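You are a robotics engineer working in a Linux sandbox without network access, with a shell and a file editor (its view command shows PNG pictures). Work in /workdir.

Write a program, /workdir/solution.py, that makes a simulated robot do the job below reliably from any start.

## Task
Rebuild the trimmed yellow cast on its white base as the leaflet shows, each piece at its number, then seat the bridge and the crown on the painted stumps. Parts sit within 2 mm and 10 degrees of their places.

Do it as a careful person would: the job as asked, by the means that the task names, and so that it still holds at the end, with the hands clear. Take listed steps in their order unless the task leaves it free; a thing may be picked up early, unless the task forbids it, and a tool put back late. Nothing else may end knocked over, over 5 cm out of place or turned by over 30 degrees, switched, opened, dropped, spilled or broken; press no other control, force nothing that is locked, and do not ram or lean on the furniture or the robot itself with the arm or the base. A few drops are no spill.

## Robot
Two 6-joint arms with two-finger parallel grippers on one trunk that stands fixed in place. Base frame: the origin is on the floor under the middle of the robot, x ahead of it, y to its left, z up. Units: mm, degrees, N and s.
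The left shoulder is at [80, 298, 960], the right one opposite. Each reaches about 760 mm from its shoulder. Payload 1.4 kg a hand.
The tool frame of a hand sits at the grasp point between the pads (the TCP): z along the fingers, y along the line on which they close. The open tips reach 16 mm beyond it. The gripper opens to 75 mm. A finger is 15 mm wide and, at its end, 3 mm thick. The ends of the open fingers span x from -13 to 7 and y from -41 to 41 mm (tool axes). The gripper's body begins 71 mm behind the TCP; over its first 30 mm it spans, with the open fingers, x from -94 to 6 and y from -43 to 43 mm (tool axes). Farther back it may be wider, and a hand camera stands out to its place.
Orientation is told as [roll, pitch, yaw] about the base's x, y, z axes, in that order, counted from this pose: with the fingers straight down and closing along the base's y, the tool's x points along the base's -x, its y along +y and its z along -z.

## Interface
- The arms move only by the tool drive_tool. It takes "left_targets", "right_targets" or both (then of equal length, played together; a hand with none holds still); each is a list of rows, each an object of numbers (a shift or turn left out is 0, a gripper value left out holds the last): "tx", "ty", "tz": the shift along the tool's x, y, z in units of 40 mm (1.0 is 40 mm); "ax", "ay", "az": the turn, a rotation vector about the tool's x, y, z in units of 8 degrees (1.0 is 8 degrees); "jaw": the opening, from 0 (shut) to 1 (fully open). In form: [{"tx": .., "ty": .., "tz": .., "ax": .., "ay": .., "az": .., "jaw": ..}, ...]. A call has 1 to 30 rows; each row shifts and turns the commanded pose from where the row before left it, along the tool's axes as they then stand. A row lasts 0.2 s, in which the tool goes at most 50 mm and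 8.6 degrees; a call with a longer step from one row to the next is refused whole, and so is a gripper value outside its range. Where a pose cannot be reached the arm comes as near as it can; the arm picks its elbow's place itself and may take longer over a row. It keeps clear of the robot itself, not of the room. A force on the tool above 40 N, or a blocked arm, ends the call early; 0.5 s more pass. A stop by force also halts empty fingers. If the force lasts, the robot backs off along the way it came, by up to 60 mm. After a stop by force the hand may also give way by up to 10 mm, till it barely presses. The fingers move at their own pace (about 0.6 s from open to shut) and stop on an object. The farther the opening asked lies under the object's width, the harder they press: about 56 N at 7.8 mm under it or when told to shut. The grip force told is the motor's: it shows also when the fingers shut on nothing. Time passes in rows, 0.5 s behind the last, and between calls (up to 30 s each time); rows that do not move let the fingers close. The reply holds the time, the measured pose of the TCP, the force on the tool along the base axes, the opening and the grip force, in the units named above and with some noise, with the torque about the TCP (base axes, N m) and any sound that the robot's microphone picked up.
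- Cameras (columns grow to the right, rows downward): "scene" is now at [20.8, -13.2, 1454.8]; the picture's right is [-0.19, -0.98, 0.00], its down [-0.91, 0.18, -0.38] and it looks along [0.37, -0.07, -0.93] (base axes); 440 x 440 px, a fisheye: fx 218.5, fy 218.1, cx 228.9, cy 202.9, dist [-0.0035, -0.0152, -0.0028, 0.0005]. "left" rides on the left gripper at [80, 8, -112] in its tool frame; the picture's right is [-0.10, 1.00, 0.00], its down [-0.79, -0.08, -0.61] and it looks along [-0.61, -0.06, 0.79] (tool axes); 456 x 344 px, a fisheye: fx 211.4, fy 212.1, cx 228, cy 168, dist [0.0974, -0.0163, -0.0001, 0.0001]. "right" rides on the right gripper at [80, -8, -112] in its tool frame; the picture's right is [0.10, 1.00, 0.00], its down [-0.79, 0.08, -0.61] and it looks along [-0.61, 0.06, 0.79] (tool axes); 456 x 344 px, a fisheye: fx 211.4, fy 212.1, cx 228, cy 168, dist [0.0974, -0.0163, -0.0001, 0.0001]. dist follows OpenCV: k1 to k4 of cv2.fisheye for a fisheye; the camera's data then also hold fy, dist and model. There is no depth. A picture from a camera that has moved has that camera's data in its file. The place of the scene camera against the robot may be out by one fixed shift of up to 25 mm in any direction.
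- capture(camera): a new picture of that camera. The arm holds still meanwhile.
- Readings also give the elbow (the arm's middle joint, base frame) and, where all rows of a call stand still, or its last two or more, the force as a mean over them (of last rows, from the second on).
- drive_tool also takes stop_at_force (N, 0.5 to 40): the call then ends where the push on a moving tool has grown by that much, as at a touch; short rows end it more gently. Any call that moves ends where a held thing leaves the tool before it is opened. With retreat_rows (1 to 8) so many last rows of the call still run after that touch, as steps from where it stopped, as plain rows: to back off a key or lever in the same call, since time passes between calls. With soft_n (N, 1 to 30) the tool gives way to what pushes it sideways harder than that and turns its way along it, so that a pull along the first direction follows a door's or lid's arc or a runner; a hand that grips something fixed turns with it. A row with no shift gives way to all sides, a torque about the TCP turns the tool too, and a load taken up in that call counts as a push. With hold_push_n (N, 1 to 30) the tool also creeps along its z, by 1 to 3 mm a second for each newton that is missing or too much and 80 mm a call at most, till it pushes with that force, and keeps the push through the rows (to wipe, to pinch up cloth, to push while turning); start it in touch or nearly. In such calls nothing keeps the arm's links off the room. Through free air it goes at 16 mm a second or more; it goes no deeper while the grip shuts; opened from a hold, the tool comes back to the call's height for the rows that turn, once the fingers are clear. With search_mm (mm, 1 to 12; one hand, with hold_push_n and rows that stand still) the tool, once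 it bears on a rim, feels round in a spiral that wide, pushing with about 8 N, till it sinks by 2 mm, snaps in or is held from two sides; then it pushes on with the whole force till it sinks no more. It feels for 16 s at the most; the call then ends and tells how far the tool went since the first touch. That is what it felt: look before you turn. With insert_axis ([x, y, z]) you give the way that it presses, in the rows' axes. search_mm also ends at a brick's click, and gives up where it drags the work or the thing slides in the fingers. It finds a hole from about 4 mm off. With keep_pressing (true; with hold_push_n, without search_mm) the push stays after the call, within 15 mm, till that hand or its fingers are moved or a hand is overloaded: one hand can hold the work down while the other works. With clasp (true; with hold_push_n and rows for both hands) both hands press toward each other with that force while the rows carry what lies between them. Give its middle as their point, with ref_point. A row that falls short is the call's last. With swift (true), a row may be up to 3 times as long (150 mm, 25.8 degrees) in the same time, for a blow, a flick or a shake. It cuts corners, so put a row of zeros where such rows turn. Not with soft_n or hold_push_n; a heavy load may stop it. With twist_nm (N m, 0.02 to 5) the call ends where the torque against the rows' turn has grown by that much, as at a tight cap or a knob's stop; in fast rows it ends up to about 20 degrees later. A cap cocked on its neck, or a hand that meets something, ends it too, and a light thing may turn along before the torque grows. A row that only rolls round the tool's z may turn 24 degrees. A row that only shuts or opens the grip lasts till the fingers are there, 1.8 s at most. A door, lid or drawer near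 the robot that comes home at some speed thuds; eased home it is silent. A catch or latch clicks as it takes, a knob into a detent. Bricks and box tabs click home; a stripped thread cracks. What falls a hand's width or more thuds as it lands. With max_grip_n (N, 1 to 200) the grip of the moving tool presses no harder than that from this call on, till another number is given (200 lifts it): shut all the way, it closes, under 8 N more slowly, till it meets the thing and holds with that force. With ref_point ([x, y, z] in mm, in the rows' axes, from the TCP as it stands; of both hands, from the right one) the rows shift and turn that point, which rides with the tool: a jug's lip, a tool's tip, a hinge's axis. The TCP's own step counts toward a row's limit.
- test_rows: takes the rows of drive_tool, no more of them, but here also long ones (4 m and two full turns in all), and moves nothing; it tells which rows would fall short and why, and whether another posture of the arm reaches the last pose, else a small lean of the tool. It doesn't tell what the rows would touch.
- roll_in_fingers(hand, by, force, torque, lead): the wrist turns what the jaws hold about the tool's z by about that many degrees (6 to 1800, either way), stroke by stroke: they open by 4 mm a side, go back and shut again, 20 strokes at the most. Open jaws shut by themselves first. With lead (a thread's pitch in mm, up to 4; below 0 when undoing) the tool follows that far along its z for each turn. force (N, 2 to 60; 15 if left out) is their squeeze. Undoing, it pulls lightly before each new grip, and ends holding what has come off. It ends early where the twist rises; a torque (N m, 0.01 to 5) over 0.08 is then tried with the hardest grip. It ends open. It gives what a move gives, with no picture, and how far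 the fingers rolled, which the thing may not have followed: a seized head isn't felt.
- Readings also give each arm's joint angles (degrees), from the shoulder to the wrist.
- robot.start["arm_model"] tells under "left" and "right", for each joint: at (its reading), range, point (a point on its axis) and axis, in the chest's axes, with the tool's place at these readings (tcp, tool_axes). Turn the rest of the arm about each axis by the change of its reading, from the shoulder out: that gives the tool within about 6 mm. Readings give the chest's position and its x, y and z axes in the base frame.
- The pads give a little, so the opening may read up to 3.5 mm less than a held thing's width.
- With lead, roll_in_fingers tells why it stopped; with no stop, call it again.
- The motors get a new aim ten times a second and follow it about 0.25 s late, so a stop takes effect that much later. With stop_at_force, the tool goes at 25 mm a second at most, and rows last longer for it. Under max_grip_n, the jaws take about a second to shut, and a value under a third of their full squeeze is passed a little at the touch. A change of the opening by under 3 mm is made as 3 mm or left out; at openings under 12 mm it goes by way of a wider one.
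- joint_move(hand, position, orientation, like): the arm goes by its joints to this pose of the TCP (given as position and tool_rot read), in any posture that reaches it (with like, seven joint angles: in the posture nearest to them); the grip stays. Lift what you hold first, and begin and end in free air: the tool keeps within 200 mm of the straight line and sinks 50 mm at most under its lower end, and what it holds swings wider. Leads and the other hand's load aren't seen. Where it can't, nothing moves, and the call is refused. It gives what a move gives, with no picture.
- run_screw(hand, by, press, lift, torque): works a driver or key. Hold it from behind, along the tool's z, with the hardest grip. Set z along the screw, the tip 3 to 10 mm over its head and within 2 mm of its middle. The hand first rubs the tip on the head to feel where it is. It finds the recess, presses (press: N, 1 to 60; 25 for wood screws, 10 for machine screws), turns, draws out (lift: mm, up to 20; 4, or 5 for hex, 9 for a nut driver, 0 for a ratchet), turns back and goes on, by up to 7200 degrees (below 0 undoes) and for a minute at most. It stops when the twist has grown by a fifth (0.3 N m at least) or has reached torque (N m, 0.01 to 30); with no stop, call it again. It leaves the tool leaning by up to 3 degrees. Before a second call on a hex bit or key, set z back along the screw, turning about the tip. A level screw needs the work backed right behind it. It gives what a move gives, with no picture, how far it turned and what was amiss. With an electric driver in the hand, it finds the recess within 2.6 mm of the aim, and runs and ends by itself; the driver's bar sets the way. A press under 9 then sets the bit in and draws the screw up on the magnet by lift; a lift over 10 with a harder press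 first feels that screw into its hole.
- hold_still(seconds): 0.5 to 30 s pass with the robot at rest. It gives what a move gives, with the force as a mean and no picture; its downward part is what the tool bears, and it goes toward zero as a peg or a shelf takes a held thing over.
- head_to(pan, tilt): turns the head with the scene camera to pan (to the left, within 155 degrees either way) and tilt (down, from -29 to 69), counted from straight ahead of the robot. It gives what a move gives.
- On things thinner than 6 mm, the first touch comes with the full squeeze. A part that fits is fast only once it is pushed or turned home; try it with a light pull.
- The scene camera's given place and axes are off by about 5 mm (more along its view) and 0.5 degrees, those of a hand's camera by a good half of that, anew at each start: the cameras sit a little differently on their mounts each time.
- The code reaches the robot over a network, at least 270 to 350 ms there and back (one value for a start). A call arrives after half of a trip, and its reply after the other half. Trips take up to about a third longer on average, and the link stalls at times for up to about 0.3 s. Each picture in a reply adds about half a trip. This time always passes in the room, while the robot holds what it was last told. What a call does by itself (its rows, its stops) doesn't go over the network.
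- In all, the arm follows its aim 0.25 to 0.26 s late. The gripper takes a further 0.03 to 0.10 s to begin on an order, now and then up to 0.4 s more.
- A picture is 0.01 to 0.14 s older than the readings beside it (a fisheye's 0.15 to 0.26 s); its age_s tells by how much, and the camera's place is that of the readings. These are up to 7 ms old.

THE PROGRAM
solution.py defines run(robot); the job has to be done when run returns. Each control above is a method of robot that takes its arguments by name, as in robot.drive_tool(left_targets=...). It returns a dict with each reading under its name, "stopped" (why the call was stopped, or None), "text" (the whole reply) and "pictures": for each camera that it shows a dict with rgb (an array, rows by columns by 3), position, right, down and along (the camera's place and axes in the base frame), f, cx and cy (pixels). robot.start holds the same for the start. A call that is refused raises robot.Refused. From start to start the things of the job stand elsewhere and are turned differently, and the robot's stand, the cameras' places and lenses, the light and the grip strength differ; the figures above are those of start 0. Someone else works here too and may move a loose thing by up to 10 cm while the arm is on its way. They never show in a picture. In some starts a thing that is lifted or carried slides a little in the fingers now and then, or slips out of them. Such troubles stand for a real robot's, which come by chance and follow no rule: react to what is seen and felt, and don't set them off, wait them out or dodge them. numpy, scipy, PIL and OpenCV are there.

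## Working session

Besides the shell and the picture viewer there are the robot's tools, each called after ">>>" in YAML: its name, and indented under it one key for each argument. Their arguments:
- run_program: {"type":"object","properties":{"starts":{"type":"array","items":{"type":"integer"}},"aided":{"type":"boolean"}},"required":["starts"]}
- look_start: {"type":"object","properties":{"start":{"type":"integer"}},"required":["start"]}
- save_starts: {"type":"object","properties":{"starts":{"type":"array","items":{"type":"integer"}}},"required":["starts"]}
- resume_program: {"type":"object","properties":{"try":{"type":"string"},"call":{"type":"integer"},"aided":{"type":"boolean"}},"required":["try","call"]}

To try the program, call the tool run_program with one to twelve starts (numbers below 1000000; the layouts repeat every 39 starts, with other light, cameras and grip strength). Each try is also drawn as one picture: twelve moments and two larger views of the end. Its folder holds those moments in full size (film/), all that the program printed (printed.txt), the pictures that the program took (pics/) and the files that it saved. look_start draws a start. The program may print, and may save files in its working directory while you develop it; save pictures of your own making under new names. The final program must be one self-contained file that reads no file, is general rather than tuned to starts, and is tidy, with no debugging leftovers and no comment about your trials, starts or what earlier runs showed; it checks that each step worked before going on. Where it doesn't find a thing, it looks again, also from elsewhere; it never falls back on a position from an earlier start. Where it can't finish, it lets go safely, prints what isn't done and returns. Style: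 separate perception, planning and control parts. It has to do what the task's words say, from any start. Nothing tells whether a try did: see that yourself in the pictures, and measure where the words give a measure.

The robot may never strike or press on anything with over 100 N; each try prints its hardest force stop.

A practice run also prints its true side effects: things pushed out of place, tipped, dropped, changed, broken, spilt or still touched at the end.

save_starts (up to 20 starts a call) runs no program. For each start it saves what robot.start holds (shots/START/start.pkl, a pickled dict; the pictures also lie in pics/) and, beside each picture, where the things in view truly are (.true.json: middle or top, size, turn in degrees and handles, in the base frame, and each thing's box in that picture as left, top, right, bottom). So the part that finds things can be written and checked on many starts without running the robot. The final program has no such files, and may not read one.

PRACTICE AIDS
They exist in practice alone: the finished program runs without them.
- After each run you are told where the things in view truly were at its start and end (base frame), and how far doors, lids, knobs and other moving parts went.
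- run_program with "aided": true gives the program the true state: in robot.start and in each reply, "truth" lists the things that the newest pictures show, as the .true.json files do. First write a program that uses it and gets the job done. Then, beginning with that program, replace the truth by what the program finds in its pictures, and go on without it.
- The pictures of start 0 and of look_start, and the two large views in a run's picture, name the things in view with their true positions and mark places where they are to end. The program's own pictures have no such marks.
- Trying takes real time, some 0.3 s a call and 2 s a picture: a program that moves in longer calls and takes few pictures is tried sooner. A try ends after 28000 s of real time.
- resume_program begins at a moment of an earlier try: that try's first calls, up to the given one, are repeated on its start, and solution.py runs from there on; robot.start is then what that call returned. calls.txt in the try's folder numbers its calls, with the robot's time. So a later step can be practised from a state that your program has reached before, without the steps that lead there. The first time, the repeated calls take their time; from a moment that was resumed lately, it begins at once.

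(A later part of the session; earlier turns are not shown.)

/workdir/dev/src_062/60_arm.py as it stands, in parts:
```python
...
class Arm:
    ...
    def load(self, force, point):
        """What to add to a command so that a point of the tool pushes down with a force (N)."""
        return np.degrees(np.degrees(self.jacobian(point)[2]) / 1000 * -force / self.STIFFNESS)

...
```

```bash
cd /workdir && cat dev/t_dump.py && python dev/t_dump.py 061_start87 420 440 molar | cut -c1-220 | head -50; cat runs/061_start87/say.txt | cut -c1-220 | head -70
```

```text
exec(open("dev/env.py").read())
d='runs/'+sys.argv[1]; lo,hi=int(sys.argv[2]),int(sys.argv[3]); name=sys.argv[4]
for e in pickle.load(open(d+'/log.pkl','rb')):
    if lo<=e['call']<=hi:
        if e['kind']=='send': print(e['call'],e['by'],'cmd',(e['commands'][-2]-e['was']).round(1),'got',(e['now']-e['was']).round(1))
        if e['kind']=='shot':
            t=[t for t in (e.get('truth') or []) if name in t['name']]
            print(e['call'],e['what'],'tip',apply(e['tool'],PAD_MIDDLE).round(1),'seen',apply(e['parts'][0][1],e['parts'][0][0].middle).round(1) if e['parts'] else '', t and (t[0]['centre'],t[0]['yaw'],t[0]['tilt']))
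        if e['kind']=='lower': print(e['call'],'lower %.1f %.1f'%(e['z'],e['moved']))
420 held tip [ 370.  -193.1  781.2] seen [ 370.7 -198.8  779.5] ([368.0, -198.0, 783.0], 102.0, 1)
421 glide cmd [ 22.7  42.7 -90.3  48.8  -0.4 -48.5] got [ 22.5  42.1 -88.6  46.2  -0.6 -48.2]
423 held tip [457.8  -6.2 838.8] seen [463.4  -7.4 836.9] ([457.0, -10.0, 835.0], 172.0, 1)
424 glide cmd [-0.8  4.5 -4.2  3.5 -0.8 -1.8] got [-0.5  3.5 -5.  -1.9 -0.4 -1.4]
425 held tip [476.    4.2 829.7] seen [481.8   3.4 828.1] ([474.0, -2.0, 826.0], 173.0, 5)
426 glide cmd [ 0.8  0.9  1.3  5.9  0.2 -0. ] got [ 0.4  0.5  2.   0.5 -0.2 -0.1]
427 held tip [466.3  -1.3 817.8] seen [471.6  -2.3 816.2] ([464.0, -6.0, 814.0], 173.0, 2)
428 glide cmd [-0.  -1.4  0.   5.2  1.   1.6] got [ 0.  -1.4  0.1 -0.2  0.6  1.2]
429 held tip [470.   -0.1 828.1] seen [475.9  -1.3 826.2] ([468.0, -5.0, 824.0], 172.0, 3)
430 glide cmd [-0.9  2.1  0.   3.5 -1.3  0.3] got [-0.6  1.7 -0.5 -0.4 -0.9  0.1]
431 held tip [468.8   0.5 816.6] seen [474.4  -0.4 814.9] ([466.0, -6.0, 812.0], 172.0, 3)
432 glide cmd [1.2 0.7 0.7 5.1 1.9 1.5] got [ 0.9 -0.9  1.4 -0.9  1.1  1.3]
433 held tip [470.5   3.5 816.7] seen [475.9   2.3 815.1] ([468.0, -2.0, 813.0], 171.0, 3)
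434 glide cmd [-0.1  0.6  0.3  4.3  0.7 -2.7] got [-0.2 -0.4  1.1  0.7 -0.1 -2.2]
435 held tip [464.6  -1.7 816.1] seen [470.2  -2.9 814.2] ([463.0, -7.0, 812.0], 173.0, 1)
436 peck cmd [0.  2.1 0.4 1.4 0.9 0.9] got [ 0.1  0.4  0.1 -0.2 -0.3  1.2]
437 held tip [463.6  -0.5 812.4] seen [469.   -1.8 810.5] ([461.0, -5.0, 810.0], 172.0, 1)
439 glide cmd [-0.  -3.6 -1.3  4.6  0.   0. ] got [ 0.  -2.  -1.3  1.2 -0.  -0. ]
440 glide cmd [  19.8  -12.    34.   -21.5    3.5 -132.1] got [  19.4  -11.2   33.9  -21.2    3.  -131.6]
77 via ready
87 via ready
89 via ready
104 CK 0
104 [('mol', 1.4, 90, '')] 9
117 pick red die right  tilt 0  off None tries 1 [1. -0.6 0.6] w 9.8 8.8 8.8 F 37.5 sc 1.20 sank [-0.2 -0.2 -0.]
135 in  [1.2 -1.6 15.3] [-0.6 -3.7 8.2] P[0.1 -3.3 5.3] P[0.3 -3.4 5.6] aim [0.3 -2.9 13.4] h 2.3 [-1.1 0.3 -2.3]
142 check [0.3 -2.4 0. -1.2] 1.37
142 CK 1
158 pick gap piece right  tilt 0  off 3.1 tries 2 [-0.7 -0.8 -1.5] w 14.0 13.6 13.2 F 22.6 sc 1.25 sank [1. 0.9 1.1]
176 in  [4. -3.1 10.2] [-0.1 -0.9 5.7] P[-0.4 -0.7 1.] P[-0.2 -0.6 0.8] aim [-0.3 -0.1 10.3] h 0.3 [0.1 1.6 1.2]
183 check [-0.2 1. -0. 0.6] 1.46
183 CK 2
197 pick blue die right  tilt -16  off 0.5 tries 1 [-0.3 -0.6 0.6] w 14.0 13.4 13.0 F 22.2 sc 1.29 sank [0.2 0.1 0.3]
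215 in  [1.6 -3.3 10.] [-0.7 -0.7 6.8] P[-0.4 0.1 2.2] P[-1.2 -0.6 1.] aim [-0.5 -0.1 10.1] h 0.5 [-0.7 0.5 1.5]
222 check [-0.3 0.5 0.1 -0.1] 1.2
222 CK 3
238 pick short front piece right  tilt -7  off 1.5 tries 2 [-1.1 -0.3 0.6] w 15.3 15.2 14.6 F 24.5 sc 1.25 sank [-0. -0. -0.2]
256 in  [3.8 -3.9 10.5] [-1.3 -0.8 7.2] P[-0.7 -0.5 1.2] P[-0.5 -0.4 1.] aim [-0.5 -0.1 10.5] h 0.2 [0.7 1.5 -0.3]
263 check [0.5 0.9 0.3 -0.2] 1.48
263 CK 4
278 pick long front piece right  tilt 0  off -1.3 tries 1 [0.6 0.5 0.] w 15.5 15.2 14.6 F 26.4 sc 1.23 sank [-0. -0. -0.1]
297 in  [2.4 -4.9 11.8] [-0.6 -0.1 3.8] P[-0.2 -0.5 2.3] P[-0.5 -0.2 2.1] aim [-0.9 -0.3 11.6] h 0.4 [1.7 0.5 0.1]
305 check [-0.1 0. -0.5 -0.7] 1.52
305 CK 5
318 pick green die right  tilt -1  off None tries 1 [0.6 -0.2 -0.9] w 14.0 13.6 13.2 F 20.7 sc 1.13 sank [0. -0.1 -0.]
337 in  [2.6 -3.4 11.2] [1.1 0.4 6.3] P[-0.2 0.3 0.4] P[0.3 0.2 0.7] aim [0.9 0.1 11.] h -0.2 [0.8 -0.2 -1.9]
345 check [-0.2 0.1 -0.1 -0.2] 1.39
345 CK 6
358 pick molar piece right  tilt 8  off -0.0 tries 0 [-0.6 -0.1 0.3] w 14.0 13.6 13.2 F 24.2 sc 1.29 sank [0.1 0.1 0.]
368 put 90 [-1. -0.] 1 [1.9 1.8 4.2 0.1 -0.3 -0.] 0.6
387 pick molar piece right  tilt -45  off 5.3 tries 0 [-1.2 0.7 -0.4] w 14.0 13.6 13.2 F 26.5 sc 1.21 sank [-0.1 -0. 0.1]
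397 put 0 [0. 0.] 1 [0.9 -0.6 2.9 -0.1 -0.1 0.4] -0.8
417 pick molar piece right  tilt 0  off -2.1 tries 0 [-1.9 -0.5 0.4] w 14.0 13.8 13.2 F 23.7 sc 1.26 sank [0.1 0.1 0.3]
437 out  [-1.2 -12.5 11.1]
437
448 put 0 [0. 0.] 2 [1.1 1.5 4.1 -0. -0. 0.3] 0.0
454
491 pick molar piece left  tilt 0  off 1.3 tries 0 [1. 0.2 0.7] w 14.0 13.6 13.2 F 21.4 sc 1.34 sank [0.7 -0.2 0.3]
502 put 90 [1. -0.1] 2 [1.1 -0.9 2.4 -0.1 -0.2 0.2] 1.1
521 pick molar piece right  tilt -45  off -1.4 tries 0 [1. 0.5 -0.3] w 14.0 13.6 13.2 F 22.6 sc 1.31 sank [-0.2 -0.1 -0.5]
531 put 90 [1. -0.1] 1 [-0.3 -0.1 -2.4 0.2 -0.2 -0.] 0.5
557 pick molar piece right  tilt -45  off -1.4 tries 4 [-0.1 -1.5 -0.7] w 14.0 13.6 13.0 F 24.2 sc 1.28 sank [-0. -0.1 0.2]
568 put 90 [1. -0.1] 1 [1. 0. -3.5 0.1 -0. -0.4] -0.2
589 pick molar piece right  tilt 38  off -3.5 tries 1 [-0.7 -0.2 -0.1] w 14.0 13.6 13.0 F 20.9 sc 1.11 sank [0.2 -0. -0.]
612
634 out  [3.8 -3. 8.5] [1.8 -0.5 5.4] P[3.5 0.1 4.4] P[4. -0.2 5.3]
634
643 put 0 [0. 0.] 1 [1.4 1.8 -1.6 0.2 -0.4 0.1] -1.0
649
689 pick molar piece right  tilt -46  off -2.5 tries 1 [-0.3 -0.3 -0.6] w 14.0 13.8 13.2 F 24.5 sc 1.32 sank [0. -0. -0.1]
699 put 90 [-1. -0.] 1 [2.4 2.4 -0.4 0.2 -0.3 0.1] -0.1
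722 pick molar piece right  tilt -45  off -1.3 tries 2 [-0.1 1.3 -0.9] w 14.0 13.6 13.2 F 23.9 sc 1.27 sank [0.3 0.1 0.1]
732 put 0 [0. 0.] 1 [5.5 -0.1 1.2 -0.1 -0. -0.8] 0.0
738
767 survey anew
841 pick molar piece right  tilt 38  off -3.1 tries 0 [-1.2 -0.3 0.2] w 14.0 13.4 12.8 F 22.3 sc 1.11 sank [-0. 0. -0.]
863 in  [2.7 -2.4 8.7] [1.1 -0.3 8.6] [1. -0.2 8.6] [0.2 -0.2 5.] P[0.2 -0.4 1.] P[0.8 -0.2 1.1] aim [-0.7 -0.1 8.8] h 1.9 [-0.5 0.9 0.2]
871 check [-0.4 0.2 -0.2 -0.5] 1.54
871 CK 7
898 pick bridge right  tilt 1  off 2.8 tries 3 [0.5 0.7 -0.6] w 10.3 9.8 9.6 F 32.2 sc 1.14 sank [0.2 0.2 0.1]
929 in  [-0.3 -3.2 4.6] [-2. 0.5 1.3] P[-1.9 -0.3 1.1] P[-2.3 -0.5 0.9] [-2.2 -0.5 0.5] P[-1.7 -0.2 0.5] P[-2. 0. 0.7] aim [-1.5 -0.3 4.7] h 1.3 [0.3 -0.3 -0.4]
936 check [-0.6 1.5 -0.4 -0.2] 1.21
936 CK 8
952 pick crown right  tilt 0  off -0.2 tries 2 [0.4 -0.2 0.6] w 10.1 9.6 8.8 F 23.6 sc 1.06 sank [-0.3 -0.1 -0.1]
968 out  [-2.8 -6.2 8.9] [-5.8 -8.1 6.5] [-8.4 -11.8 0.2]
968
978 put 0 [0. 0.] 2 [-0.7 -1.1 10.7 -0.3 -0. -0.1] 0.8
998 review long  1.2 1.23
1001 check [0.1 -0.1 -0.2 2.1] 1.5
```

```bash
cd /workdir && cat src/10_kinematics.py && cat > dev/t_abs.py <<'E'
exec(open("dev/env.py").read())
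d='runs/'+sys.argv[1]; lo,hi=int(sys.argv[2]),int(sys.argv[3])
for e in pickle.load(open(d+'/log.pkl','rb')):
    if lo<=e['call']<=hi and e['kind']=='send': print(e['call'],e['by'],'cmd',e['commands'][-1].round(1),'now',e['now'].round(1))
E
python dev/t_abs.py 061_start87 418 440 | cut -c1-200; python dev/t_abs.py 061_start87 953 970 | cut -c1-200; sed -n '421,437p' runs/061_start87/calls.txt | cut -c1-220
```

```text
# ======================================================================================
# The arms: six joints, in degrees, from the shoulder out.
# ======================================================================================

FINGERS_DOWN = make_pose(np.diag([-1.0, 1.0, -1.0]))


def rotations(axis, radians):
    """A stack of rotation matrices about the x (0), y (1) or z (2) axis."""
    i, j = (axis + 1) % 3, (axis + 2) % 3
    stack = np.zeros(np.shape(radians) + (3, 3))
    stack[..., axis, axis] = 1
    stack[..., i, i] = stack[..., j, j] = np.cos(radians)
    stack[..., j, i] = np.sin(radians)
    stack[..., i, j] = -stack[..., j, i]
    return stack


class Kinematics:
    UPPER_ARM, FOREARM, ELBOW_OFFSET, WRIST, SHOULDER_OFFSET = 264.0, 245.0, 60.0, 74.0, 20.0
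    WRIST_TO_TOOL = np.array([44.0, 0.0, 166.3])
    LOW = np.array([-140.0, -80.0, 31.0, -85.0, 6.0, -115.0])
    HIGH = np.array([165.0, 112.0, 170.0, 85.0, 174.0, 115.0])

    def __init__(self, hand):
        self.side = 1.0 if hand == "right" else -1.0
        self.root = np.array([60.0, -300.0 * self.side, 960.0])

    def chain(self, joints):
        """The shoulder, the elbow, the forearm's end, the wrist and the tool's pose."""
        q = np.radians(np.moveaxis(np.asarray(joints, float), -1, 0))
        swing = rotations(2, self.side * q[0])
        fore = q[1] + q[2] - np.pi / 2
        hand = swing @ rotations(1, fore + q[3] - np.pi / 2)
        shoulder = self.root + swing @ [self.SHOULDER_OFFSET, 0, 0]
        elbow = shoulder + swing @ rotations(1, q[1]) @ [0, 0, self.UPPER_ARM]
        end = elbow + swing @ rotations(1, fore) @ [self.FOREARM, 0, self.ELBOW_OFFSET]
        wrist = end + hand @ [0, 0, -self.WRIST]
        pose = np.zeros(wrist.shape[:-1] + (4, 4))
        pose[..., :3, :3] = (hand @ rotations(0, -self.side * (q[4] - np.pi / 2))
                             @ rotations(2, -self.side * q[5]) @ FINGERS_DOWN[:3, :3])
        pose[..., :3, 3] = wrist + pose[..., :3, :3] @ self.WRIST_TO_TOOL
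        pose[..., 3, 3] = 1
        return shoulder, elbow, end, wrist, pose

    def forward(self, joints):
        return self.chain(joints)[-1]

    def solve(self, poses):
        """The joints for tool poses; out of reach, the elbow's angle is under its limit."""
        axes = poses[..., :3, :3]
        wrist = poses[..., :3, 3] - axes @ self.WRIST_TO_TOOL - self.root
        swing = np.arctan2(wrist[..., 1], wrist[..., 0])
        local = rotations(2, -swing) @ axes @ FINGERS_DOWN[:3, :3]
        pitch = np.arctan2(local[..., 0, 2], local[..., 2, 2])
        roll = -np.arcsin(np.clip(local[..., 1, 2], -1, 1))
        spin = np.arctan2(local[..., 1, 0], local[..., 1, 1])
        out = np.hypot(wrist[..., 0], wrist[..., 1]) - self.SHOULDER_OFFSET + self.WRIST * np.sin(pitch)
        up = wrist[..., 2] + self.WRIST * np.cos(pitch)
        upper, fore = self.UPPER_ARM, np.hypot(self.FOREARM, self.ELBOW_OFFSET)
        bend = np.arccos(np.clip((out ** 2 + up ** 2 - upper ** 2 - fore ** 2) / (2 * upper * fore), -1, 1))
        lift = np.arctan2(out, up) - np.arctan2(fore * np.sin(bend), upper + fore * np.cos(bend))
        elbow = bend + np.arctan2(self.ELBOW_OFFSET, self.FOREARM)
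        return np.degrees(np.stack([self.side * swing, lift, elbow, pitch - lift - elbow + np.pi,
                                    np.pi / 2 - self.side * roll, -self.side * spin], -1))

    def margin(self, joints):
        """How many degrees the tightest joint has left."""
        return np.minimum(joints - self.LOW, self.HIGH - joints).min(-1)

    def limited(self, joints, slack=0.0):
        """The joints within their limits; an arm that is too straight is drawn in along its length."""
        lack = np.maximum(self.LOW[2] - slack - joints[..., 2:3], 0)
        return np.clip(joints + lack * [0, -0.49, 1, -0.51, 0, 0], self.LOW - slack, self.HIGH + slack)

    def jacobian(self, joints, tool_point=(0, 0, 0)):
        """The shift (mm) of a point of the tool and its turn (degrees) for a degree of each joint."""
        poses = self.forward(joints + np.vstack([np.zeros(6), 0.01 * np.eye(6)]))
        points = poses[:, :3, :3] @ np.asarray(tool_point, float) + poses[:, :3, 3]
        turns = Rotation.from_matrix(poses[1:, :3, :3] @ poses[0, :3, :3].T).as_rotvec(degrees=True)
        return np.c_[points[1:] - points[0], turns].T / 0.01
418 glide cmd [ 11.2  23.6 125.   27.   88.   92.2] now [ 11.   23.6 125.   26.9  87.9  92.2]
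419 glide cmd [ 11.   21.3 124.   30.1  87.9  92.2] now [ 11.1  21.4 124.   30.2  88.   92.1]
421 glide cmd [33.8 64.2 33.7 79.  87.5 43.7] now [33.5 63.6 35.4 76.5 87.3 44. ]
424 glide cmd [33.1 67.8 30.9 79.  86.9 42.7] now [33.1 67.6 30.1 74.1 86.9 42.7]
426 glide cmd [33.6 67.9 30.9 79.7 86.9 42.7] now [33.4 68.3 31.6 74.8 86.7 42.7]
428 glide cmd [33.5 68.  30.9 80.1 87.4 44. ] now [33.6 67.3 31.  75.2 87.4 44. ]
430 glide cmd [32.8 68.8 30.9 78.2 86.4 44.2] now [32.9 69.1 30.4 74.9 86.4 44.2]
432 glide cmd [33.8 69.2 30.9 79.8 87.8 45.3] now [33.8 68.3 31.6 74.4 87.4 45.6]
434 glide cmd [33.6 68.8 30.9 78.1 87.7 43.4] now [33.5 68.5 31.7 75.1 87.3 43.5]
436 peck cmd [33.6 70.5 32.3 76.5 88.3 44.4] now [33.7 68.8 32.  74.9 87.1 44.7]
439 glide cmd [33.6 65.6 30.9 78.5 86.9 44.7] now [33.6 66.5 31.  75.6 86.8 44.7]
440 glide cmd [ 53.1  55.3  64.4  54.6  90.  -87. ] now [ 53.1  55.3  64.9  54.4  89.9 -86.9]
953 glide cmd [  20.5   45.1   84.5   45.    88.1 -112.5] now [  20.5   45.4   84.8   44.8   88.2 -112.5]
954 glide cmd [  20.5   43.1   82.7   49.1   88.2 -112.5] now [  20.5   43.2   83.1   48.9   88.1 -112.6]
956 glide cmd [31.5 63.8 36.9 74.3 87.8 51.9] now [31.3 63.2 37.9 73.7 87.5 51.6]
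959 glide cmd [31.  66.8 30.9 77.8 87.9 51.4] now [31.2 66.3 32.2 75.6 88.  51.4]
961 glide cmd [31.2 67.9 30.9 76.5 87.6 49.8] now [31.3 68.2 30.7 75.2 87.7 49.8]
963 peck cmd [31.3 70.4 30.8 74.9 88.2 48.9] now [31.3 68.5 30.3 74.5 87.6 49.1]
965 peck cmd [31.3 70.4 30.6 76.2 88.9 51.2] now [31.2 68.8 29.9 74.4 88.3 51.3]
967 peck cmd [31.2 70.6 30.1 76.9 88.8 51.2] now [31.3 69.1 29.7 72.9 88.1 51.2]
970 glide cmd [31.4 66.7 30.9 71.8 88.1 51.4] now [31.3 67.4 30.5 72.1 88.1 51.4]
421 957.2 s drive_tool
422 958.2 s joint_move
423 958.5 s capture
424 961.4 s drive_tool
425 961.7 s capture
426 964.9 s drive_tool
427 965.2 s capture
428 968.1 s drive_tool
429 968.4 s capture
430 971.4 s drive_tool
431 971.7 s capture
432 974.7 s drive_tool
433 975.0 s capture
434 978.0 s drive_tool
435 978.3 s capture
436 981.5 s drive_tool
437 981.7 s capture
```

```bash
cd /workdir && cat > dev/t_q4.py <<'E'
exec(open("dev/env.py").read())
import glob
rows=[]
for d in sorted(glob.glob('runs/05[0-9]_*')+glob.glob('runs/06*')):
    try: log=pickle.load(open(d+'/log.pkl','rb'))
    except Exception: continue
    for e in log:
        if e['kind']=='send' and e['by']=='glide':
            rows.append((d[5:],e['call'],e['hand'],e['commands'][-1],e['now']))
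print(len(rows))
C=np.array([r[3] for r in rows]); N=np.array([r[4] for r in rows])
for lo,hi in ((20,31.5),(31.5,33),(33,35),(35,38),(38,42),(42,50),(50,70)):
    for a,b in ((-90,50),(50,65),(65,72),(72,76),(76,80),(80,90)):
        m=(C[:,2]>lo)&(C[:,2]<=hi)&(C[:,3]>a)&(C[:,3]<=b)
        if m.sum(): print((lo,hi),(a,b),m.sum(),'d4 med %.1f min %.1f'%(np.median((N-C)[m,3]),(N-C)[m,3].min()),'d3 %.1f'%np.median((N-C)[m,2]))
s=pickle.load(open('shots/0/start.pkl','rb')) if os.path.exists('shots/0/start.pkl') else None
if s: print([j['range'] for j in s['arm_model']['right']['joints']] if 'joints' in s['arm_model']['right'] else s['arm_model']['right'])
E
python dev/t_q4.py | cut -c1-300; grep -n "def reach_costs" -A28 src/57_grips.py
```

```text
7121
(20, 31.5) (50, 65) 8 d4 med -0.2 min -1.1 d3 0.5
(20, 31.5) (65, 72) 1 d4 med 0.3 min 0.3 d3 -0.4
(20, 31.5) (76, 80) 8 d4 med -3.2 min -5.4 d3 0.4
(20, 31.5) (80, 90) 1 d4 med -4.9 min -4.9 d3 0.0
(31.5, 33) (-90, 50) 1 d4 med 0.3 min 0.3 d3 -1.4
(31.5, 33) (50, 65) 2 d4 med -0.0 min -0.2 d3 0.4
(33, 35) (50, 65) 7 d4 med 0.1 min -0.7 d3 0.2
(33, 35) (76, 80) 1 d4 med -2.6 min -2.6 d3 1.7
(33, 35) (80, 90) 1 d4 med -1.0 min -1.0 d3 -1.6
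(35, 38) (-90, 50) 37 d4 med -0.2 min -1.4 d3 0.4
(35, 38) (50, 65) 23 d4 med -0.0 min -0.7 d3 0.1
(35, 38) (65, 72) 8 d4 med 0.2 min -0.1 d3 -0.7
(35, 38) (72, 76) 6 d4 med -0.0 min -0.5 d3 -0.4
(35, 38) (76, 80) 8 d4 med 0.1 min -0.5 d3 -0.5
(35, 38) (80, 90) 1 d4 med 0.4 min 0.4 d3 -0.8
(38, 42) (-90, 50) 49 d4 med 0.1 min -1.1 d3 0.1
(38, 42) (50, 65) 56 d4 med 0.0 min -1.0 d3 0.0
(38, 42) (65, 72) 23 d4 med 0.2 min -0.6 d3 -0.1
(38, 42) (72, 76) 6 d4 med -0.4 min -1.1 d3 0.9
(38, 42) (76, 80) 21 d4 med 0.1 min -0.9 d3 -0.3
(38, 42) (80, 90) 3 d4 med 0.2 min -0.3 d3 -0.1
(42, 50) (-90, 50) 246 d4 med 0.0 min -1.0 d3 0.0
(42, 50) (50, 65) 185 d4 med -0.1 min -1.4 d3 0.3
(42, 50) (65, 72) 148 d4 med 0.0 min -0.9 d3 0.0
(42, 50) (72, 76) 51 d4 med 0.0 min -0.9 d3 0.0
(42, 50) (76, 80) 33 d4 med -0.0 min -0.9 d3 -0.0
(42, 50) (80, 90) 10 d4 med -0.2 min -0.4 d3 0.3
(50, 70) (-90, 50) 594 d4 med 0.0 min -1.9 d3 0.1
(50, 70) (50, 65) 742 d4 med 0.1 min -1.0 d3 0.1
(50, 70) (65, 72) 334 d4 med 0.0 min -1.0 d3 0.1
(50, 70) (72, 76) 73 d4 med 0.0 min -0.7 d3 0.1
(50, 70) (76, 80) 23 d4 med -0.1 min -0.9 d3 0.2
220:def reach_costs(calibrations, tools, rises, give=0.0):
221-    """The strain on the arms at tool poses and at some heights over them."""
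222-    costs = np.zeros((len(calibrations),) + tools.shape[:-2])
223-    for cost, calibration in zip(costs, calibrations):
224-        for rise in rises:
225-            joints = calibration.joints_for(lifted(tools, rise))
226-            margin = calibration.kinematics.margin(joints)
227-            strain = 0.06 * np.maximum(11 - margin, 0) + 0.12 * np.maximum(44 - joints[..., 2], 0) + np.abs(joints[..., 4] - 90) / 150
228-            cost[...] = np.maximum(cost, strain + toll((3 - margin) / 2, give))
229-    return costs
230-
231-
232-def add_crowding(room, part, costs, tools, openings, least, wanted, give=0.0):
233-    """Adds the cost of the room that the hand lacks to those of the costs that are finite."""
234-    live = np.flatnonzero(np.isfinite(costs).any(0))
235-    for opening in np.unique(np.round(openings[live] * 2)):
236-        some = live[np.round(openings[live] * 2) == opening]
237-        body, tips = room.clearance(tools[some], opening / 2, part)
238-        lack = 0.04 * np.maximum(16 - body, 0) + 0.3 * np.maximum(wanted - tips, 0)
239-        costs[:, some] += lack + toll(np.maximum((7 - body) / 3, 2 * (least - tips)), give)
240-
241-
242-class Planner:
243-    """Finds the grip that takes a part to its seat, if need be by way of the bench and further grips.
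244-
245-    Costs come as arrays with a row for each arm and a column for each grip.
246-    """
247-
248-    STAGE_COST, ROUGH_COST, SEAT_HOVER, GIVE = 3.0, 6.0, 33.0, 1.4Traceback (most recent call last):
  File "/workdir/dev/t_q4.py", line 16, in <module>
    s=pickle.load(open('shots/0/start.pkl','rb')) if os.path.exists('shots/0/start.pkl') else None
                                                     ^^
NameError: name 'os' is not defined. Did you forget to import 'os'?
```

```bash
cd /workdir && sed -n 196,436p src/57_grips.py
```

```text
    """A place in the frame of a part's seat where it lands flat, clear of the hole and of its neighbours."""
    if part not in PIECES:
        return np.array([0.0, -2.8])
    index, across = PIECES.index(part), np.zeros(3)
    for other, end, way in zip((index - 1, index + 1), ENDS[index], (1, -1)):
        if 0 <= other < len(PIECES) and PIECES[other] in seated:
            across += way * (inverse(part.seat) @ arch_pose(end))[:3, 0]
    return (3.0 * across + [0, -3.0, 0])[:2]


def landing_heights(part, seated, points, places):
    """How high over its home a part bears on the cast beside its hole, at places in its seat's frame; points move with it."""
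    step, half, far = 0.5, 40, 1e5
    grid, eye = apply(part.seat, level_grid((0, 0), half, step, 0)), apply(part.seat, (0, 0, far))
    tops = far - cast_shape(tuple(seated)).cast(eye, unit(grid - eye).reshape(-1, 3))[0].reshape(grid.shape[:2])
    cells = np.clip(np.round((places[..., None, :2] + points[:, :2] + half) / step).astype(int), 0, len(tops) - 1)
    return np.maximum((tops[cells[..., 0], cells[..., 1]] - points[:, 2]).max(-1), part.entry)


def toll(lack, give):
    """The cost of going beyond a bound, by a lack of at most some give."""
    return np.where(lack < give, 2.0 * np.maximum(lack, 0), np.inf)


def reach_costs(calibrations, tools, rises, give=0.0):
    """The strain on the arms at tool poses and at some heights over them."""
    costs = np.zeros((len(calibrations),) + tools.shape[:-2])
    for cost, calibration in zip(costs, calibrations):
        for rise in rises:
            joints = calibration.joints_for(lifted(tools, rise))
            margin = calibration.kinematics.margin(joints)
            strain = 0.06 * np.maximum(11 - margin, 0) + 0.12 * np.maximum(44 - joints[..., 2], 0) + np.abs(joints[..., 4] - 90) / 150
            cost[...] = np.maximum(cost, strain + toll((3 - margin) / 2, give))
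    return costs


def add_crowding(room, part, costs, tools, openings, least, wanted, give=0.0):
    """Adds the cost of the room that the hand lacks to those of the costs that are finite."""
    live = np.flatnonzero(np.isfinite(costs).any(0))
    for opening in np.unique(np.round(openings[live] * 2)):
        some = live[np.round(openings[live] * 2) == opening]
        body, tips = room.clearance(tools[some], opening / 2, part)
        lack = 0.04 * np.maximum(16 - body, 0) + 0.3 * np.maximum(wanted - tips, 0)
        costs[:, some] += lack + toll(np.maximum((7 - body) / 3, 2 * (least - tips)), give)


class Planner:
    """Finds the grip that takes a part to its seat, if need be by way of the bench and further grips.

    Costs come as arrays with a row for each arm and a column for each grip.
    """

    STAGE_COST, ROUGH_COST, SEAT_HOVER, GIVE = 3.0, 6.0, 33.0, 1.4
    # The cost under which a plan is taken, by the number of groups of rests that have not been thought of yet.
    CHEAP_ENOUGH = (np.inf, 13.0, STAGE_COST + 1)

    def __init__(self, part, room, calibrations, shunned, staged, give):
        self.part, self.room, self.calibrations, self.grips = part, room, calibrations, grips_of(part)
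        self.shunned, self.staged, self.give = shunned, staged, give
        self.own = self.own_costs(self.grips)
        self.finish = self.seat_costs(self.grips)
        self.stages, self.table, self.checked = [], np.zeros((0,) + self.own.shape), []
        self.dimness = None
        self.unused_rests = [part.rests[:1], part.leans + part.rests[1:]]

    def own_costs(self, grips):
        """The costs of the grips themselves; they grow with each time that a like one was taken."""
        costs = np.tile(grips.costs, (len(self.calibrations), 1))
        for arm, grip in self.shunned:
            costs[arm] += np.clip(np.einsum("nij,ij->n", grips.poses[:, :3, :3], grip[:3, :3]) - 2.5, 0, 0.4) * 2.5
        return costs

    def start_costs(self, grips, find, floor):
        return self.own_costs(grips) + self.rest_costs(grips, find.pose, floor) + view_costs(find.pose @ grips.poses)

    def seat_costs(self, grips, give=0.0):
        """The costs of seating the part; a grip that has been taken already is allowed some give."""
        part, seat, give = self.part, self.room.base @ self.part.seat, max(give, self.give)
        tools, hover = seat @ grips.poses, self.SEAT_HOVER + part.foot - part.seat[2, 3]
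        sight = unit(carried(grips.poses, self.calibrations[0].mount[None, :3, 3] * [1, 0, 1])[:, 0])
        slant, tilt = np.degrees(np.arccos(np.clip([sight[:, 2], -grips.poses[:, 2, 2]], -1, 1)))
        low = carried(tools, PAD_CORNERS)[..., 2].min(-1) - self.room.base[2, 3]
        costs = (reach_costs(self.calibrations, tools, (0, hover), give) + 0.012 * tilt
                 + 0.05 * np.maximum(np.abs(slant - 36) - 18, 0) + 0.2 * np.maximum(3 - low, 0))
        costs[:, (tilt > 55 + 3 * give) | (slant > 76 + 3 * give) | (low < -0.32 * part.entry - give)] = np.inf
        entered, deep = (lifted(tools, np.maximum(share * part.entry + 0.7 * give, 1 - low)) for share in (0.55, 0.3))
        add_crowding(self.room, part, costs, entered, grips.widths - 1, 0.2, 2.0, give)
        add_crowding(self.room, part, costs, deep, grips.widths - 1, -3.0, 0.5, give)
        add_crowding(self.room, part, costs, deep, grips.widths + RELEASE_PLAY, 0.5, 1.5, give)
        add_crowding(self.room, part, costs, lifted(tools, hover), grips.widths, 3, 0, give)
        return costs

    def rest_costs(self, grips, pose, floor, thorough=True):
        """The costs of gripping the part, or letting it go, where it rests at a pose."""
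        tools, give = pose @ grips.poses, max(self.GIVE, self.give)
        costs = np.full((len(self.calibrations), len(tools)), np.inf)
        tips, fair = tip_heights(tools, grips.widths) - floor, fair_grips(tools, grips.widths, floor - give)
        body = np.zeros(len(tools))
        body[fair] = carried(tools[fair], HAND_CORNERS)[..., 2].min(-1) - BENCH
        fair &= body > 6 - self.give
        rise = hover_rise(tools[fair], self.part, pose)
        costs[:, fair] = (reach_costs(self.calibrations, tools[fair], (0, rise) if thorough else (rise,), give)
                          + 0.6 * (1 + tools[fair, 2, 2]) + toll(0.3 - tips[fair], np.inf) + 0.25 * np.maximum(10 - body[fair], 0))
        if thorough:
            openings = grips.widths + play_on(floor)
            for opening, least, wanted in ((openings, 0.5, 3), (grips.widths - 1, 0.0, 0)):
                add_crowding(self.room, self.part, costs, lifted(tools, np.maximum(4 - tips, 0)), opening, least, wanted, give)
            add_crowding(self.room, self.part, costs, lifted(tools, 30), openings, 3, 0, give)
            live = np.isfinite(costs).any(0)
            for rise in (0, 25):
                eyes = (lifted(tools[live], rise) @ self.calibrations[0].mount)[:, :3, 3]
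                costs[:, live] += 0.3 * self.room.hidden(lowest_seen(self.part, pose, floor, eyes), eyes, self.part)
        return costs

    def repeats(self, ups):
        """How often the part has been let go with about each of those directions of it up."""
        return sum((ups @ pose[2, :3] > 0.95 for pose in self.staged), np.zeros(ups.shape[:-1]))

    def prospects(self, ups):
        """The costs of letting the part go, and fall as it will, with those directions of it up."""
        known, ends, costs = prospects_of(self.part)
        nearest = known.query(ups)[1]
        again = sum(ends[nearest] @ ends[known.query(pose[2, :3])[1]] > 0.95 for pose in self.staged)
        return costs[nearest] + self.repeats(ups) + 2.5 * again

    def clear_spots(self, near):
        """Clear spots of the bench, each with the cost of changing the grip there."""
        room_left = ndimage.distance_transform_edt(self.room.open_bench) * CELL
        for find in self.room.loose.values():
            if find.part is not self.part:
                room_left = np.minimum(room_left, np.linalg.norm(GRID[..., :2] - find.middle[:2], axis=2) - 15)
        reach = np.min([np.linalg.norm((GRID - c.kinematics.root)[..., :2], axis=2) for c in self.calibrations], 0)
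        merit = np.minimum(room_left, 60) - 0.15 * np.maximum(reach - 420, 0) - 0.3 * np.maximum(290 - GRID[..., 0], 0)
        merit[room_left < 24] = -np.inf
        spots = []
        while len(spots) < 9 and np.isfinite(merit.max()):
            cell = np.unravel_index(merit.argmax(), merit.shape)
            merit[np.linalg.norm(GRID - GRID[cell], axis=2) < 55] = -np.inf
            way = np.linalg.norm(GRID[cell] - near) + np.linalg.norm(GRID[cell] - self.room.base[:3, 3])
            spots.append((GRID[cell], self.STAGE_COST + way / 1000 + 0.01 * max(50 - room_left[cell], 0)))
        return spots

    def add_stages(self, rests, near):
        """Adds the poses of those rests on clear spots to the places for a change of grip. Some rests are apt to topple."""
        for (spot, cost), (rank, rest) in itertools.product(self.clear_spots(near), enumerate(rests)):
            cost += 0.02 * rank ** 2 + 1.5 * (lean(rest) > 135 or 15 < lean(rest) < 80) + (0.3 + 0.7 * (lean(rest) > 1)) * self.repeats(rest[2, :3])
            self.stages += [(shift(*spot) @ turn("z", yaw) @ rest, cost) for yaw in range(0, 360, 20)]
        rows = [np.float32(self.rest_costs(self.grips, pose, BENCH, False)) for pose, _ in self.stages[len(self.table):]]
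        self.table = np.array(list(self.table) + rows, np.float32).reshape((-1,) + self.own.shape)
        self.checked += [False] * len(rows)
        self.dimness = np.array([view_costs(pose @ self.grips.poses) for pose, _ in self.stages])[:, None]

    def values(self):
        """What is left to pay from each stage on, and from each grip on."""
        fees, value, onward = np.array([cost for _, cost in self.stages]), self.finish, np.zeros(0)
        for _ in range(4 if self.stages else 0):
            onward = fees + (self.table + self.dimness + np.float32(self.own + value)).min((1, 2))
            value = np.minimum(self.finish, (self.table + np.float32(onward)[:, None, None]).min(0))
        return onward, value

    def solve(self, near, choose):
        """The first step of the cheapest plan; choose gives that step, its cost, and the stage that it leads to."""
        while True:
            for _ in range(40):
                onward, value = self.values()
                step, cost, stage = choose(onward, value)
                if not np.isfinite(cost) or stage is None or self.checked[stage]:
                    break
                self.table[stage], self.checked[stage] = self.rest_costs(self.grips, self.stages[stage][0], BENCH), True
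            PLANS.append((self.part.name, len(self.unused_rests), round(float(cost), 1))) #DEV
            if cost < self.CHEAP_ENOUGH[len(self.unused_rests)]:
                return step
            if not self.unused_rests:
                raise NoGrip("no grip takes the %s to its seat" % self.part.name)
            self.add_stages(self.unused_rests.pop(0), near)

    def first_grip(self, find):
        """The arm's index and the grip for a part where it was found; a rough one, if no other leads to the seat."""
        floor = self.room.base[2, 3] if find.floor is None else find.floor
        start = self.start_costs(self.grips, find, floor)

        def choose(onward, value):
            arm, grip = np.unravel_index((start + value).argmin(), start.shape)
            staged = value[arm, grip] < self.finish[arm, grip]
            return (arm, self.grips[grip]), (start + value)[arm, grip], (self.table[:, arm, grip] + onward).argmin() if staged else None

        if not np.isfinite(self.finish).any():
            raise NoGrip("no grip takes the %s to its seat" % self.part.name)
        if find.sure and start.min() < self.ROUGH_COST:
            with contextlib.suppress(NoGrip):
                return self.solve(find.middle, choose)
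        rough = rough_grips(find, floor)
        if not (self.staged and np.allclose(self.staged[-1][2, :3], find.pose[2, :3], atol=0.1)):
            self.staged.append(find.pose)
        ups = np.einsum("ti,nji->tnj", upright_tool(0, np.arange(-42, 36, 7))[:, 2, :3], rough.poses[:, :3, :3])
        costs = self.start_costs(rough, find, floor) + self.prospects(ups).min(0)
        if not np.isfinite(costs).any():
            return self.solve(find.middle, choose)
        arm, grip = np.unravel_index(costs.argmin(), costs.shape)
        return arm, rough[grip]

    def destination(self, arm, held, width, near, must_stage=False):
        """Where to put down a part that an arm holds, or None if it can go to its seat."""
        grip = Grips(inverse(held)[None], np.array([width]), np.zeros(1))
        direct = np.inf if must_stage else self.seat_costs(grip, self.GIVE)[arm, 0]
        if np.isfinite(direct) and (not self.stages or direct < self.STAGE_COST + 1):
            return None

        def choose(onward, _):
            best = (None, direct, None)
            for stage in np.argsort(onward):
                if onward[stage] >= best[1]:
                    break
                pose = self.stages[stage][0]
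                if onward[stage] + self.rest_costs(grip, pose, BENCH, False)[arm, 0] < best[1]:
                    cost = onward[stage] + self.rest_costs(grip, pose, BENCH, True)[arm, 0]
                    best = min(best, (pose, cost, stage), key=lambda item: item[1])
            return best

        return self.solve(near, choose)

    def dropping_place(self, arm, held, width, near):
        """A pose on the bench at which an arm can let go of a part, however it holds it, with good prospects."""
        grip = Grips(inverse(held)[None], np.array([width]), np.zeros(1))
        poses = upright_tool(*(a.ravel() for a in np.meshgrid(np.arange(0, 360, 20), np.arange(-49, 43, 7), (-16, -8, 0, 8, 16)))) @ held
        poses[:, :3, 3] = -poses[:, :3, :3] @ self.part.middle
        poses = lifted(poses, -carried(poses, self.part.hull)[..., 2].min(-1))
        tools = shift(0, 0, BENCH) @ poses @ inverse(held)
        fair = fair_grips(tools, width, BENCH - 1 - self.give) & (carried(tools, HAND_CORNERS)[..., 2].min(-1) > BENCH + 7)
        poses, options = poses[fair], []
        for spot, cost in self.clear_spots(near):
            tools = shift(*spot) @ poses @ inverse(held)
            costs = reach_costs([self.calibrations[arm]], tools, (0, 30), self.give)[0] + self.prospects(poses[:, 2, :3])
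            options += zip(cost + costs + np.abs(tools[:, 2, 1]), shift(*spot) @ poses)
        options = sorted((option for option in options if np.isfinite(option[0])), key=lambda option: option[0])
        for first in range(0, min(len(options), 600), 40):
            cost, pose = min(((cost + self.rest_costs(grip, pose, BENCH)[arm, 0], pose) for cost, pose in options[first:first + 40]),
                             key=lambda option: option[0])
            if np.isfinite(cost):
                return pose
        raise NoGrip("there is no place to put the %s down" % self.part.name)
```

```bash
cd /workdir && sed -n '70,100p' runs/061_start87/say.txt | cut -c1-220; sed -n 1,196p src/57_grips.py
```

```text
1001 check [0.1 -0.1 -0.2 2.1] 1.5
1019 pick crown left  tilt -23  off 1.4 tries 0 [-0.6 0.3 0.8] w 10.3 9.6 8.8 F 23.8 sc 1.14 sank [0.1 -0.1 0.1]
1041 in  [-1.8 -2.2 8.3] [2.8 -1.3 6.4] [3.3 0.3 2.9] P[2. 0.1 1.8] P[1.4 -0. 2.] aim [2.3 -0.1 6.2] h 0.2 [1.8 -2.9 0.6]
1048 check [1. 0.4 0.7 -0.7] 1.36
1048 CK 9
1057 cpu 287 t 2364.3


# ======================================================================================
# Planning: how to grip a part, and where to put it down for another grip.
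# ======================================================================================

PICK_PLAY, RELEASE_PLAY = 14.0, 9.0
PLANS = [] #DEV


def on_base(floor):
    return floor is None or floor > BENCH + 40


def play_on(floor):
    """How much wider than a part the fingers open to take it from a floor; there is little room on the base."""
    return 7.0 if on_base(floor) else PICK_PLAY


@dataclass
class Grips:
    """Ways to hold a part: the tool's poses in the part's frame, the widths held, and how poor each grip is."""
    poses: np.ndarray
    widths: np.ndarray
    costs: np.ndarray
    rough: bool = False

    def __getitem__(self, index):
        return Grips(self.poses[index], self.widths[index], self.costs[index], self.rough)


def grips_across(part, frame):
    """The grips that close along the y axis of a frame on the part, rated by how the pads bear."""
    step, half, far = 0.5, 90, 1e5
    x, z = np.meshgrid(*[np.arange(-half, half + 1) * step] * 2, indexing="ij")
    faces = []
    for side in (1, -1):
        eye = apply(frame, (0, side * far, 0))
        distance, _ = part.shape.cast(eye, unit(apply(frame, np.c_[x.ravel(), 0 * x.ravel(), z.ravel()]) - eye))
        faces.append(np.maximum(far - distance, -99).reshape(x.shape).astype(np.float32))
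    pad = np.array([(u, v) for v in np.arange(15.5, -4, -1.2) for u in np.arange(5.7, v - 21.7, -1.2)])
    places = np.stack(np.meshgrid(*[np.arange(-10, 10.1, 1.0)] * 2, indexing="ij"), -1)
    found = []
    for angle, flip in itertools.product(np.arange(-180, 180, 7.5), (0, 180)):
        axes = turn("y", angle) @ turn("z", flip) @ FINGERS_DOWN
        points = places[:, :, None] + (pad - PAD_MIDDLE[::2]) @ axes[:3:2, :3:2].T
        cells = np.round(points / step).astype(int) + half
        heights = np.array([face[cells[..., 0], cells[..., 1]] for face in faces])
        tops = heights.max(-1)
        bearing = np.clip(1 - (tops[..., None] - heights) / 0.9, 0, 1) * (heights > -99)
        bearing /= bearing.sum(-1, keepdims=True) + 1e-9
        centres = bearing @ pad
        spreads = (np.einsum("sijp,pa,pb->sijab", bearing, pad, pad, optimize=True) - centres[..., None] * centres[..., None, :]).mean(0)
        apart = (centres[0] - centres[1])[..., None]
        skew = (apart * np.linalg.solve(spreads + 0.5 * np.eye(2), apart)).sum((-1, -2))
        size = np.maximum(np.linalg.det(spreads), 0) ** 0.25
        cliff = tops.sum(0) - ndimage.minimum_filter(tops.sum(0), 5, mode="nearest")
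        u, v = np.moveaxis(centres.mean(0), -1, 0)
        brink = np.maximum(4.0 - np.minimum.reduce([16 - v, 6.5 - u, (u - v + 21.7) / 1.4]), 0)
        quality = (size + ndimage.minimum_filter(size, 3)) / 2 * np.exp(-1.2 * skew - 0.4 * np.clip(cliff - 0.5, 0, 3) - 0.2 * brink)
        passes = (np.max(faces, (1, 2))[:, None, None] - tops).max(0) < PICK_PLAY / 3
        for i, j in np.argwhere((quality > 0.5) & passes):
            tool = frame @ shift(places[i, j, 0], (tops[0, i, j] - tops[1, i, j]) / 2, places[i, j, 1]) @ axes @ shift(*-PAD_MIDDLE)
            found.append((tool, tops[:, i, j].sum(), quality[i, j], apply(tool, (u[i, j], 0, v[i, j]))))
    return found


def tip_heights(tools, widths):
    """The height of the lowest point of the open fingers."""
    return carried(tools, PAD_CORNERS)[..., 2].min(-1) - np.abs(tools[..., 2, 1]) * (widths + PICK_PLAY + 6) / 2


def fair_grips(tools, widths, floor):
    """Which tool poses come from above, close about level and keep the fingers over a floor."""
    return (tip_heights(tools, widths) > floor + 0.3) & (tools[:, 2, 2] < -0.55) & (np.abs(tools[:, 2, 1]) < 0.5)


def beside_neighbour(part, tools, widths):
    """Which grips keep the fingers off the piece that was seated last while a piece goes in."""
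    other = PIECES[max(PIECES.index(part) - 1, 0)] if part in PIECES else part
    if other is part:
        return np.ones(len(tools), bool)
    points = finger_points(0.0)
    points = points[points[:, 2] > 0]
    points = points + (widths[:, None, None] - 1) / 2 * np.repeat([[0, -1, 0], [0, 1, 0]], len(points) // 2, 0)
    points = carried(inverse(other.seat) @ part.seat @ lifted(tools, 0.55 * part.entry), points)
    return np.concatenate([other.shape.distance(some).min(1) for some in np.array_split(points, 40)]) > 1.3


@functools.lru_cache(maxsize=None)
def grips_of(part):
    """The fair grips of a part: across the arch, along it and, on a wide part, over its height."""
    body = shift(0, 0, 5)
    turns = [turn("z", yaw) for yaw in ((0, 45, 90, 135) if part is CROWN else (0, 90))]
    if part.wide:
        x, y, _ = part.hull[part.hull[:, 0].argmax()] - part.hull[part.hull[:, 0].argmin()]
        turns = [turn("z", yaw) for yaw in (-16, -8, 0, 8, 16, 90 + np.degrees(np.arctan2(y, x)))] + [turn("x", 90)]
    poses, widths, quality, contacts = map(np.array, zip(*(grip for axes in turns for grip in grips_across(part, body @ axes))))
    fair = [fair_grips(pose @ poses, widths, 0.0) for pose in [shift(0, 0, -0.27 * part.entry), shift(0, 0, 2.9)] + part.rests + part.leans]
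    fair += [fair_grips(pose @ poses, widths, -1.2) for pose in (part.rests[1:3] if part in PIECES else part.rests[1:] + part.leans)]
    usual = quality[fair[0] & (poses[:, 2, 2] < -0.9) & (np.abs(poses[:, 1, 1]) > 0.9)].max()
    costs = 2.0 * np.maximum(np.log(usual / quality), -0.05) + 0.07 * np.linalg.norm(contacts - body[:3, 3], axis=1)
    costs += 3 * np.abs(poses[:, 0, 1] * poses[:, 1, 1]) * (part is CROWN)
    fair.append(fair[0] & (costs < 2.5))
    fair[-1][fair[-1]] = beside_neighbour(part, poses[fair[-1]], widths[fair[-1]])
    classes = np.unique(poses[:, :3, :3].round(2).reshape(-1, 9), axis=0, return_inverse=True)[1].ravel()
    keep = np.zeros(len(costs), bool)
    for first, second in itertools.combinations_with_replacement(fair, 2):
        order = np.array([k for k in np.lexsort((costs, classes)) if first[k] and second[k] and costs[k] < 2.5 + 2 * part.wide], int)
        keep[order[np.arange(len(order)) - np.searchsorted(classes[order], classes[order]) < 4]] = True
    return Grips(poses, widths, costs)[keep]


def rough_grips(find, floor):
    """Grips from all sides that merely pinch a part where it lies, and may turn it as they close."""
    shape = find.part.shape
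    points, centre = apply(find.pose, np.vstack([shape.points[::4], shape.corners])), apply(find.pose, centre_of_mass(shape))
    found = []
    for aside in (-4, 0, 4):
        tools = upright_tool(*(a.ravel() for a in np.meshgrid(np.arange(0, 360, 10), np.arange(-48, 37, 7), (-16, -8, 0, 8, 16))))
        across = (points - centre) @ tools[:, :3, 1].T
        widths = np.ptp(across, axis=0)
        middles = centre + tools[:, :3, 1] * (across.max(0) - widths / 2)[:, None] + aside * np.cross(tools[:, :3, 1], (0, 0, 1))
        tools[:, :3, 3] = middles - tools[:, :3, :3] @ PAD_MIDDLE
        tools = lifted(tools, np.maximum(floor + 0.6 - tip_heights(tools, widths), -3))
        x, y, z = np.moveaxis(np.float32(points - tools[:, None, :3, 3]) @ np.float32(tools[:, :3, :3]), -1, 0)
        on_pad = (z < 13.5) & (z > -8) & (x < 4) & (x > z - 19)
        contacts = []
        for side in (1, -1):
            height = np.where(on_pad, side * y, -99)
            bearing = np.clip(height - height.max(1, keepdims=True) + 1.2, 0, 1)
            contacts.append(np.stack([(bearing * axis).sum(1) / bearing.sum(1) for axis in (x, y, z)], -1))
        span = contacts[0] - contacts[1]
        skew = np.hypot(span[:, 0], span[:, 2]) / np.maximum(span[:, 1], 0.1)
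        costs = 4 * skew + 0.03 * widths + 0.5 * np.minimum(widths - span[:, 1], 4) + 2 * np.abs(tools[:, 2, 1])
        found.append([values[(span[:, 1] > 4) & (skew < 0.6)] for values in (inverse(find.pose) @ tools, widths, costs)])
    return Grips(*map(np.concatenate, zip(*found)), True)


@functools.lru_cache(maxsize=None)
def prospects_of(part):
    """Directions of a part, the one that ends up on top if it is let go with each one up and rolls, and the cost of that."""
    heights = np.linspace(-1, 1, 1500)
    angles = np.pi * (3 - np.sqrt(5)) * np.arange(len(heights))
    ups = np.c_[np.sqrt(1 - heights ** 2)[:, None] * np.c_[np.cos(angles), np.sin(angles)], heights]
    apart = np.degrees(np.arccos(np.clip(ups @ ups.T, -1, 1)))
    levels = (ups @ (centre_of_mass(part.shape) - part.hull).T).max(1)
    ends = np.where(apart < 8, levels, np.inf).argmin(1)
    for _ in range(6):
        ends = ends[ends]
    turns = np.select([ups[ends, 2] > 0.6, ups[ends, 2] > -0.7], [0.0, 0.8], 1.8)
    for _ in range(4):
        likely = (apart < 12) @ turns / (apart < 12).sum(1)
        turns = np.minimum(turns, 1 + np.where(apart[ends] < 74, likely, np.inf).min(1))
    return KDTree(ups), ups[ends], 4 * likely + 0.1 * (levels - levels[ends])


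def view_costs(tools):
    """How poorly the camera tells where a part is on the bench: it should not look along it."""
    eyes = unit(carried(tools, camera_mount("left")[None, :3, 3] * [1, 0, 1])[:, 0] - carried(tools, PAD_MIDDLE[None])[:, 0])
    return np.float32(6 * np.maximum(0.55 - eyes[:, 2], 0))


def lowest_seen(part, pose, floor, eyes):
    """For each of some eyes, a point near the lower and nearer end of what shows of a part."""
    corners, middle = apply(pose, part.hull), apply(pose, part.middle)
    toward = unit((eyes - middle) * [1, 1, 0])
    reach = (toward @ (corners - middle).T).max(-1, keepdims=True)
    return np.r_[middle[:2], max(floor, corners[:, 2].min()) + 3] + toward * np.maximum(reach - 7, 0)


def hover_rise(tools, part, pose):
    """How far over its grips of a lying or standing part the open hand is clear of it."""
    return apply(pose, part.hull)[:, 2].max() + 15 - carried(tools, PAD_CORNERS)[..., 2].min(-1)


def lifted(tools, rise):
    tools = np.array(tools)
    tools[..., 2, 3] += rise
    return tools


def squared(held, grip):
    """A part's pose in the tool's frame as flat pads leave it: off the grip that was meant only along them."""
    pad = shift(*PAD_MIDDLE)
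    slip = to_twist(inverse(pad) @ held @ grip @ pad) * [1, 0, 1, 0, 1, 0]
    return pad @ from_twist(slip) @ inverse(grip @ pad)


def poised(part, rest):
    """The pose to let a part go at. A curved piece overhangs its peg inward, and would rock over from a lean outward."""
    return rest @ turn("x", -2.0 * (part.wide and part in PIECES and lean(rest) < 1))


def landing_beside(part, seated):
    """A place in the frame of a part's seat where it lands flat, clear of the hole and of its neighbours."""
```

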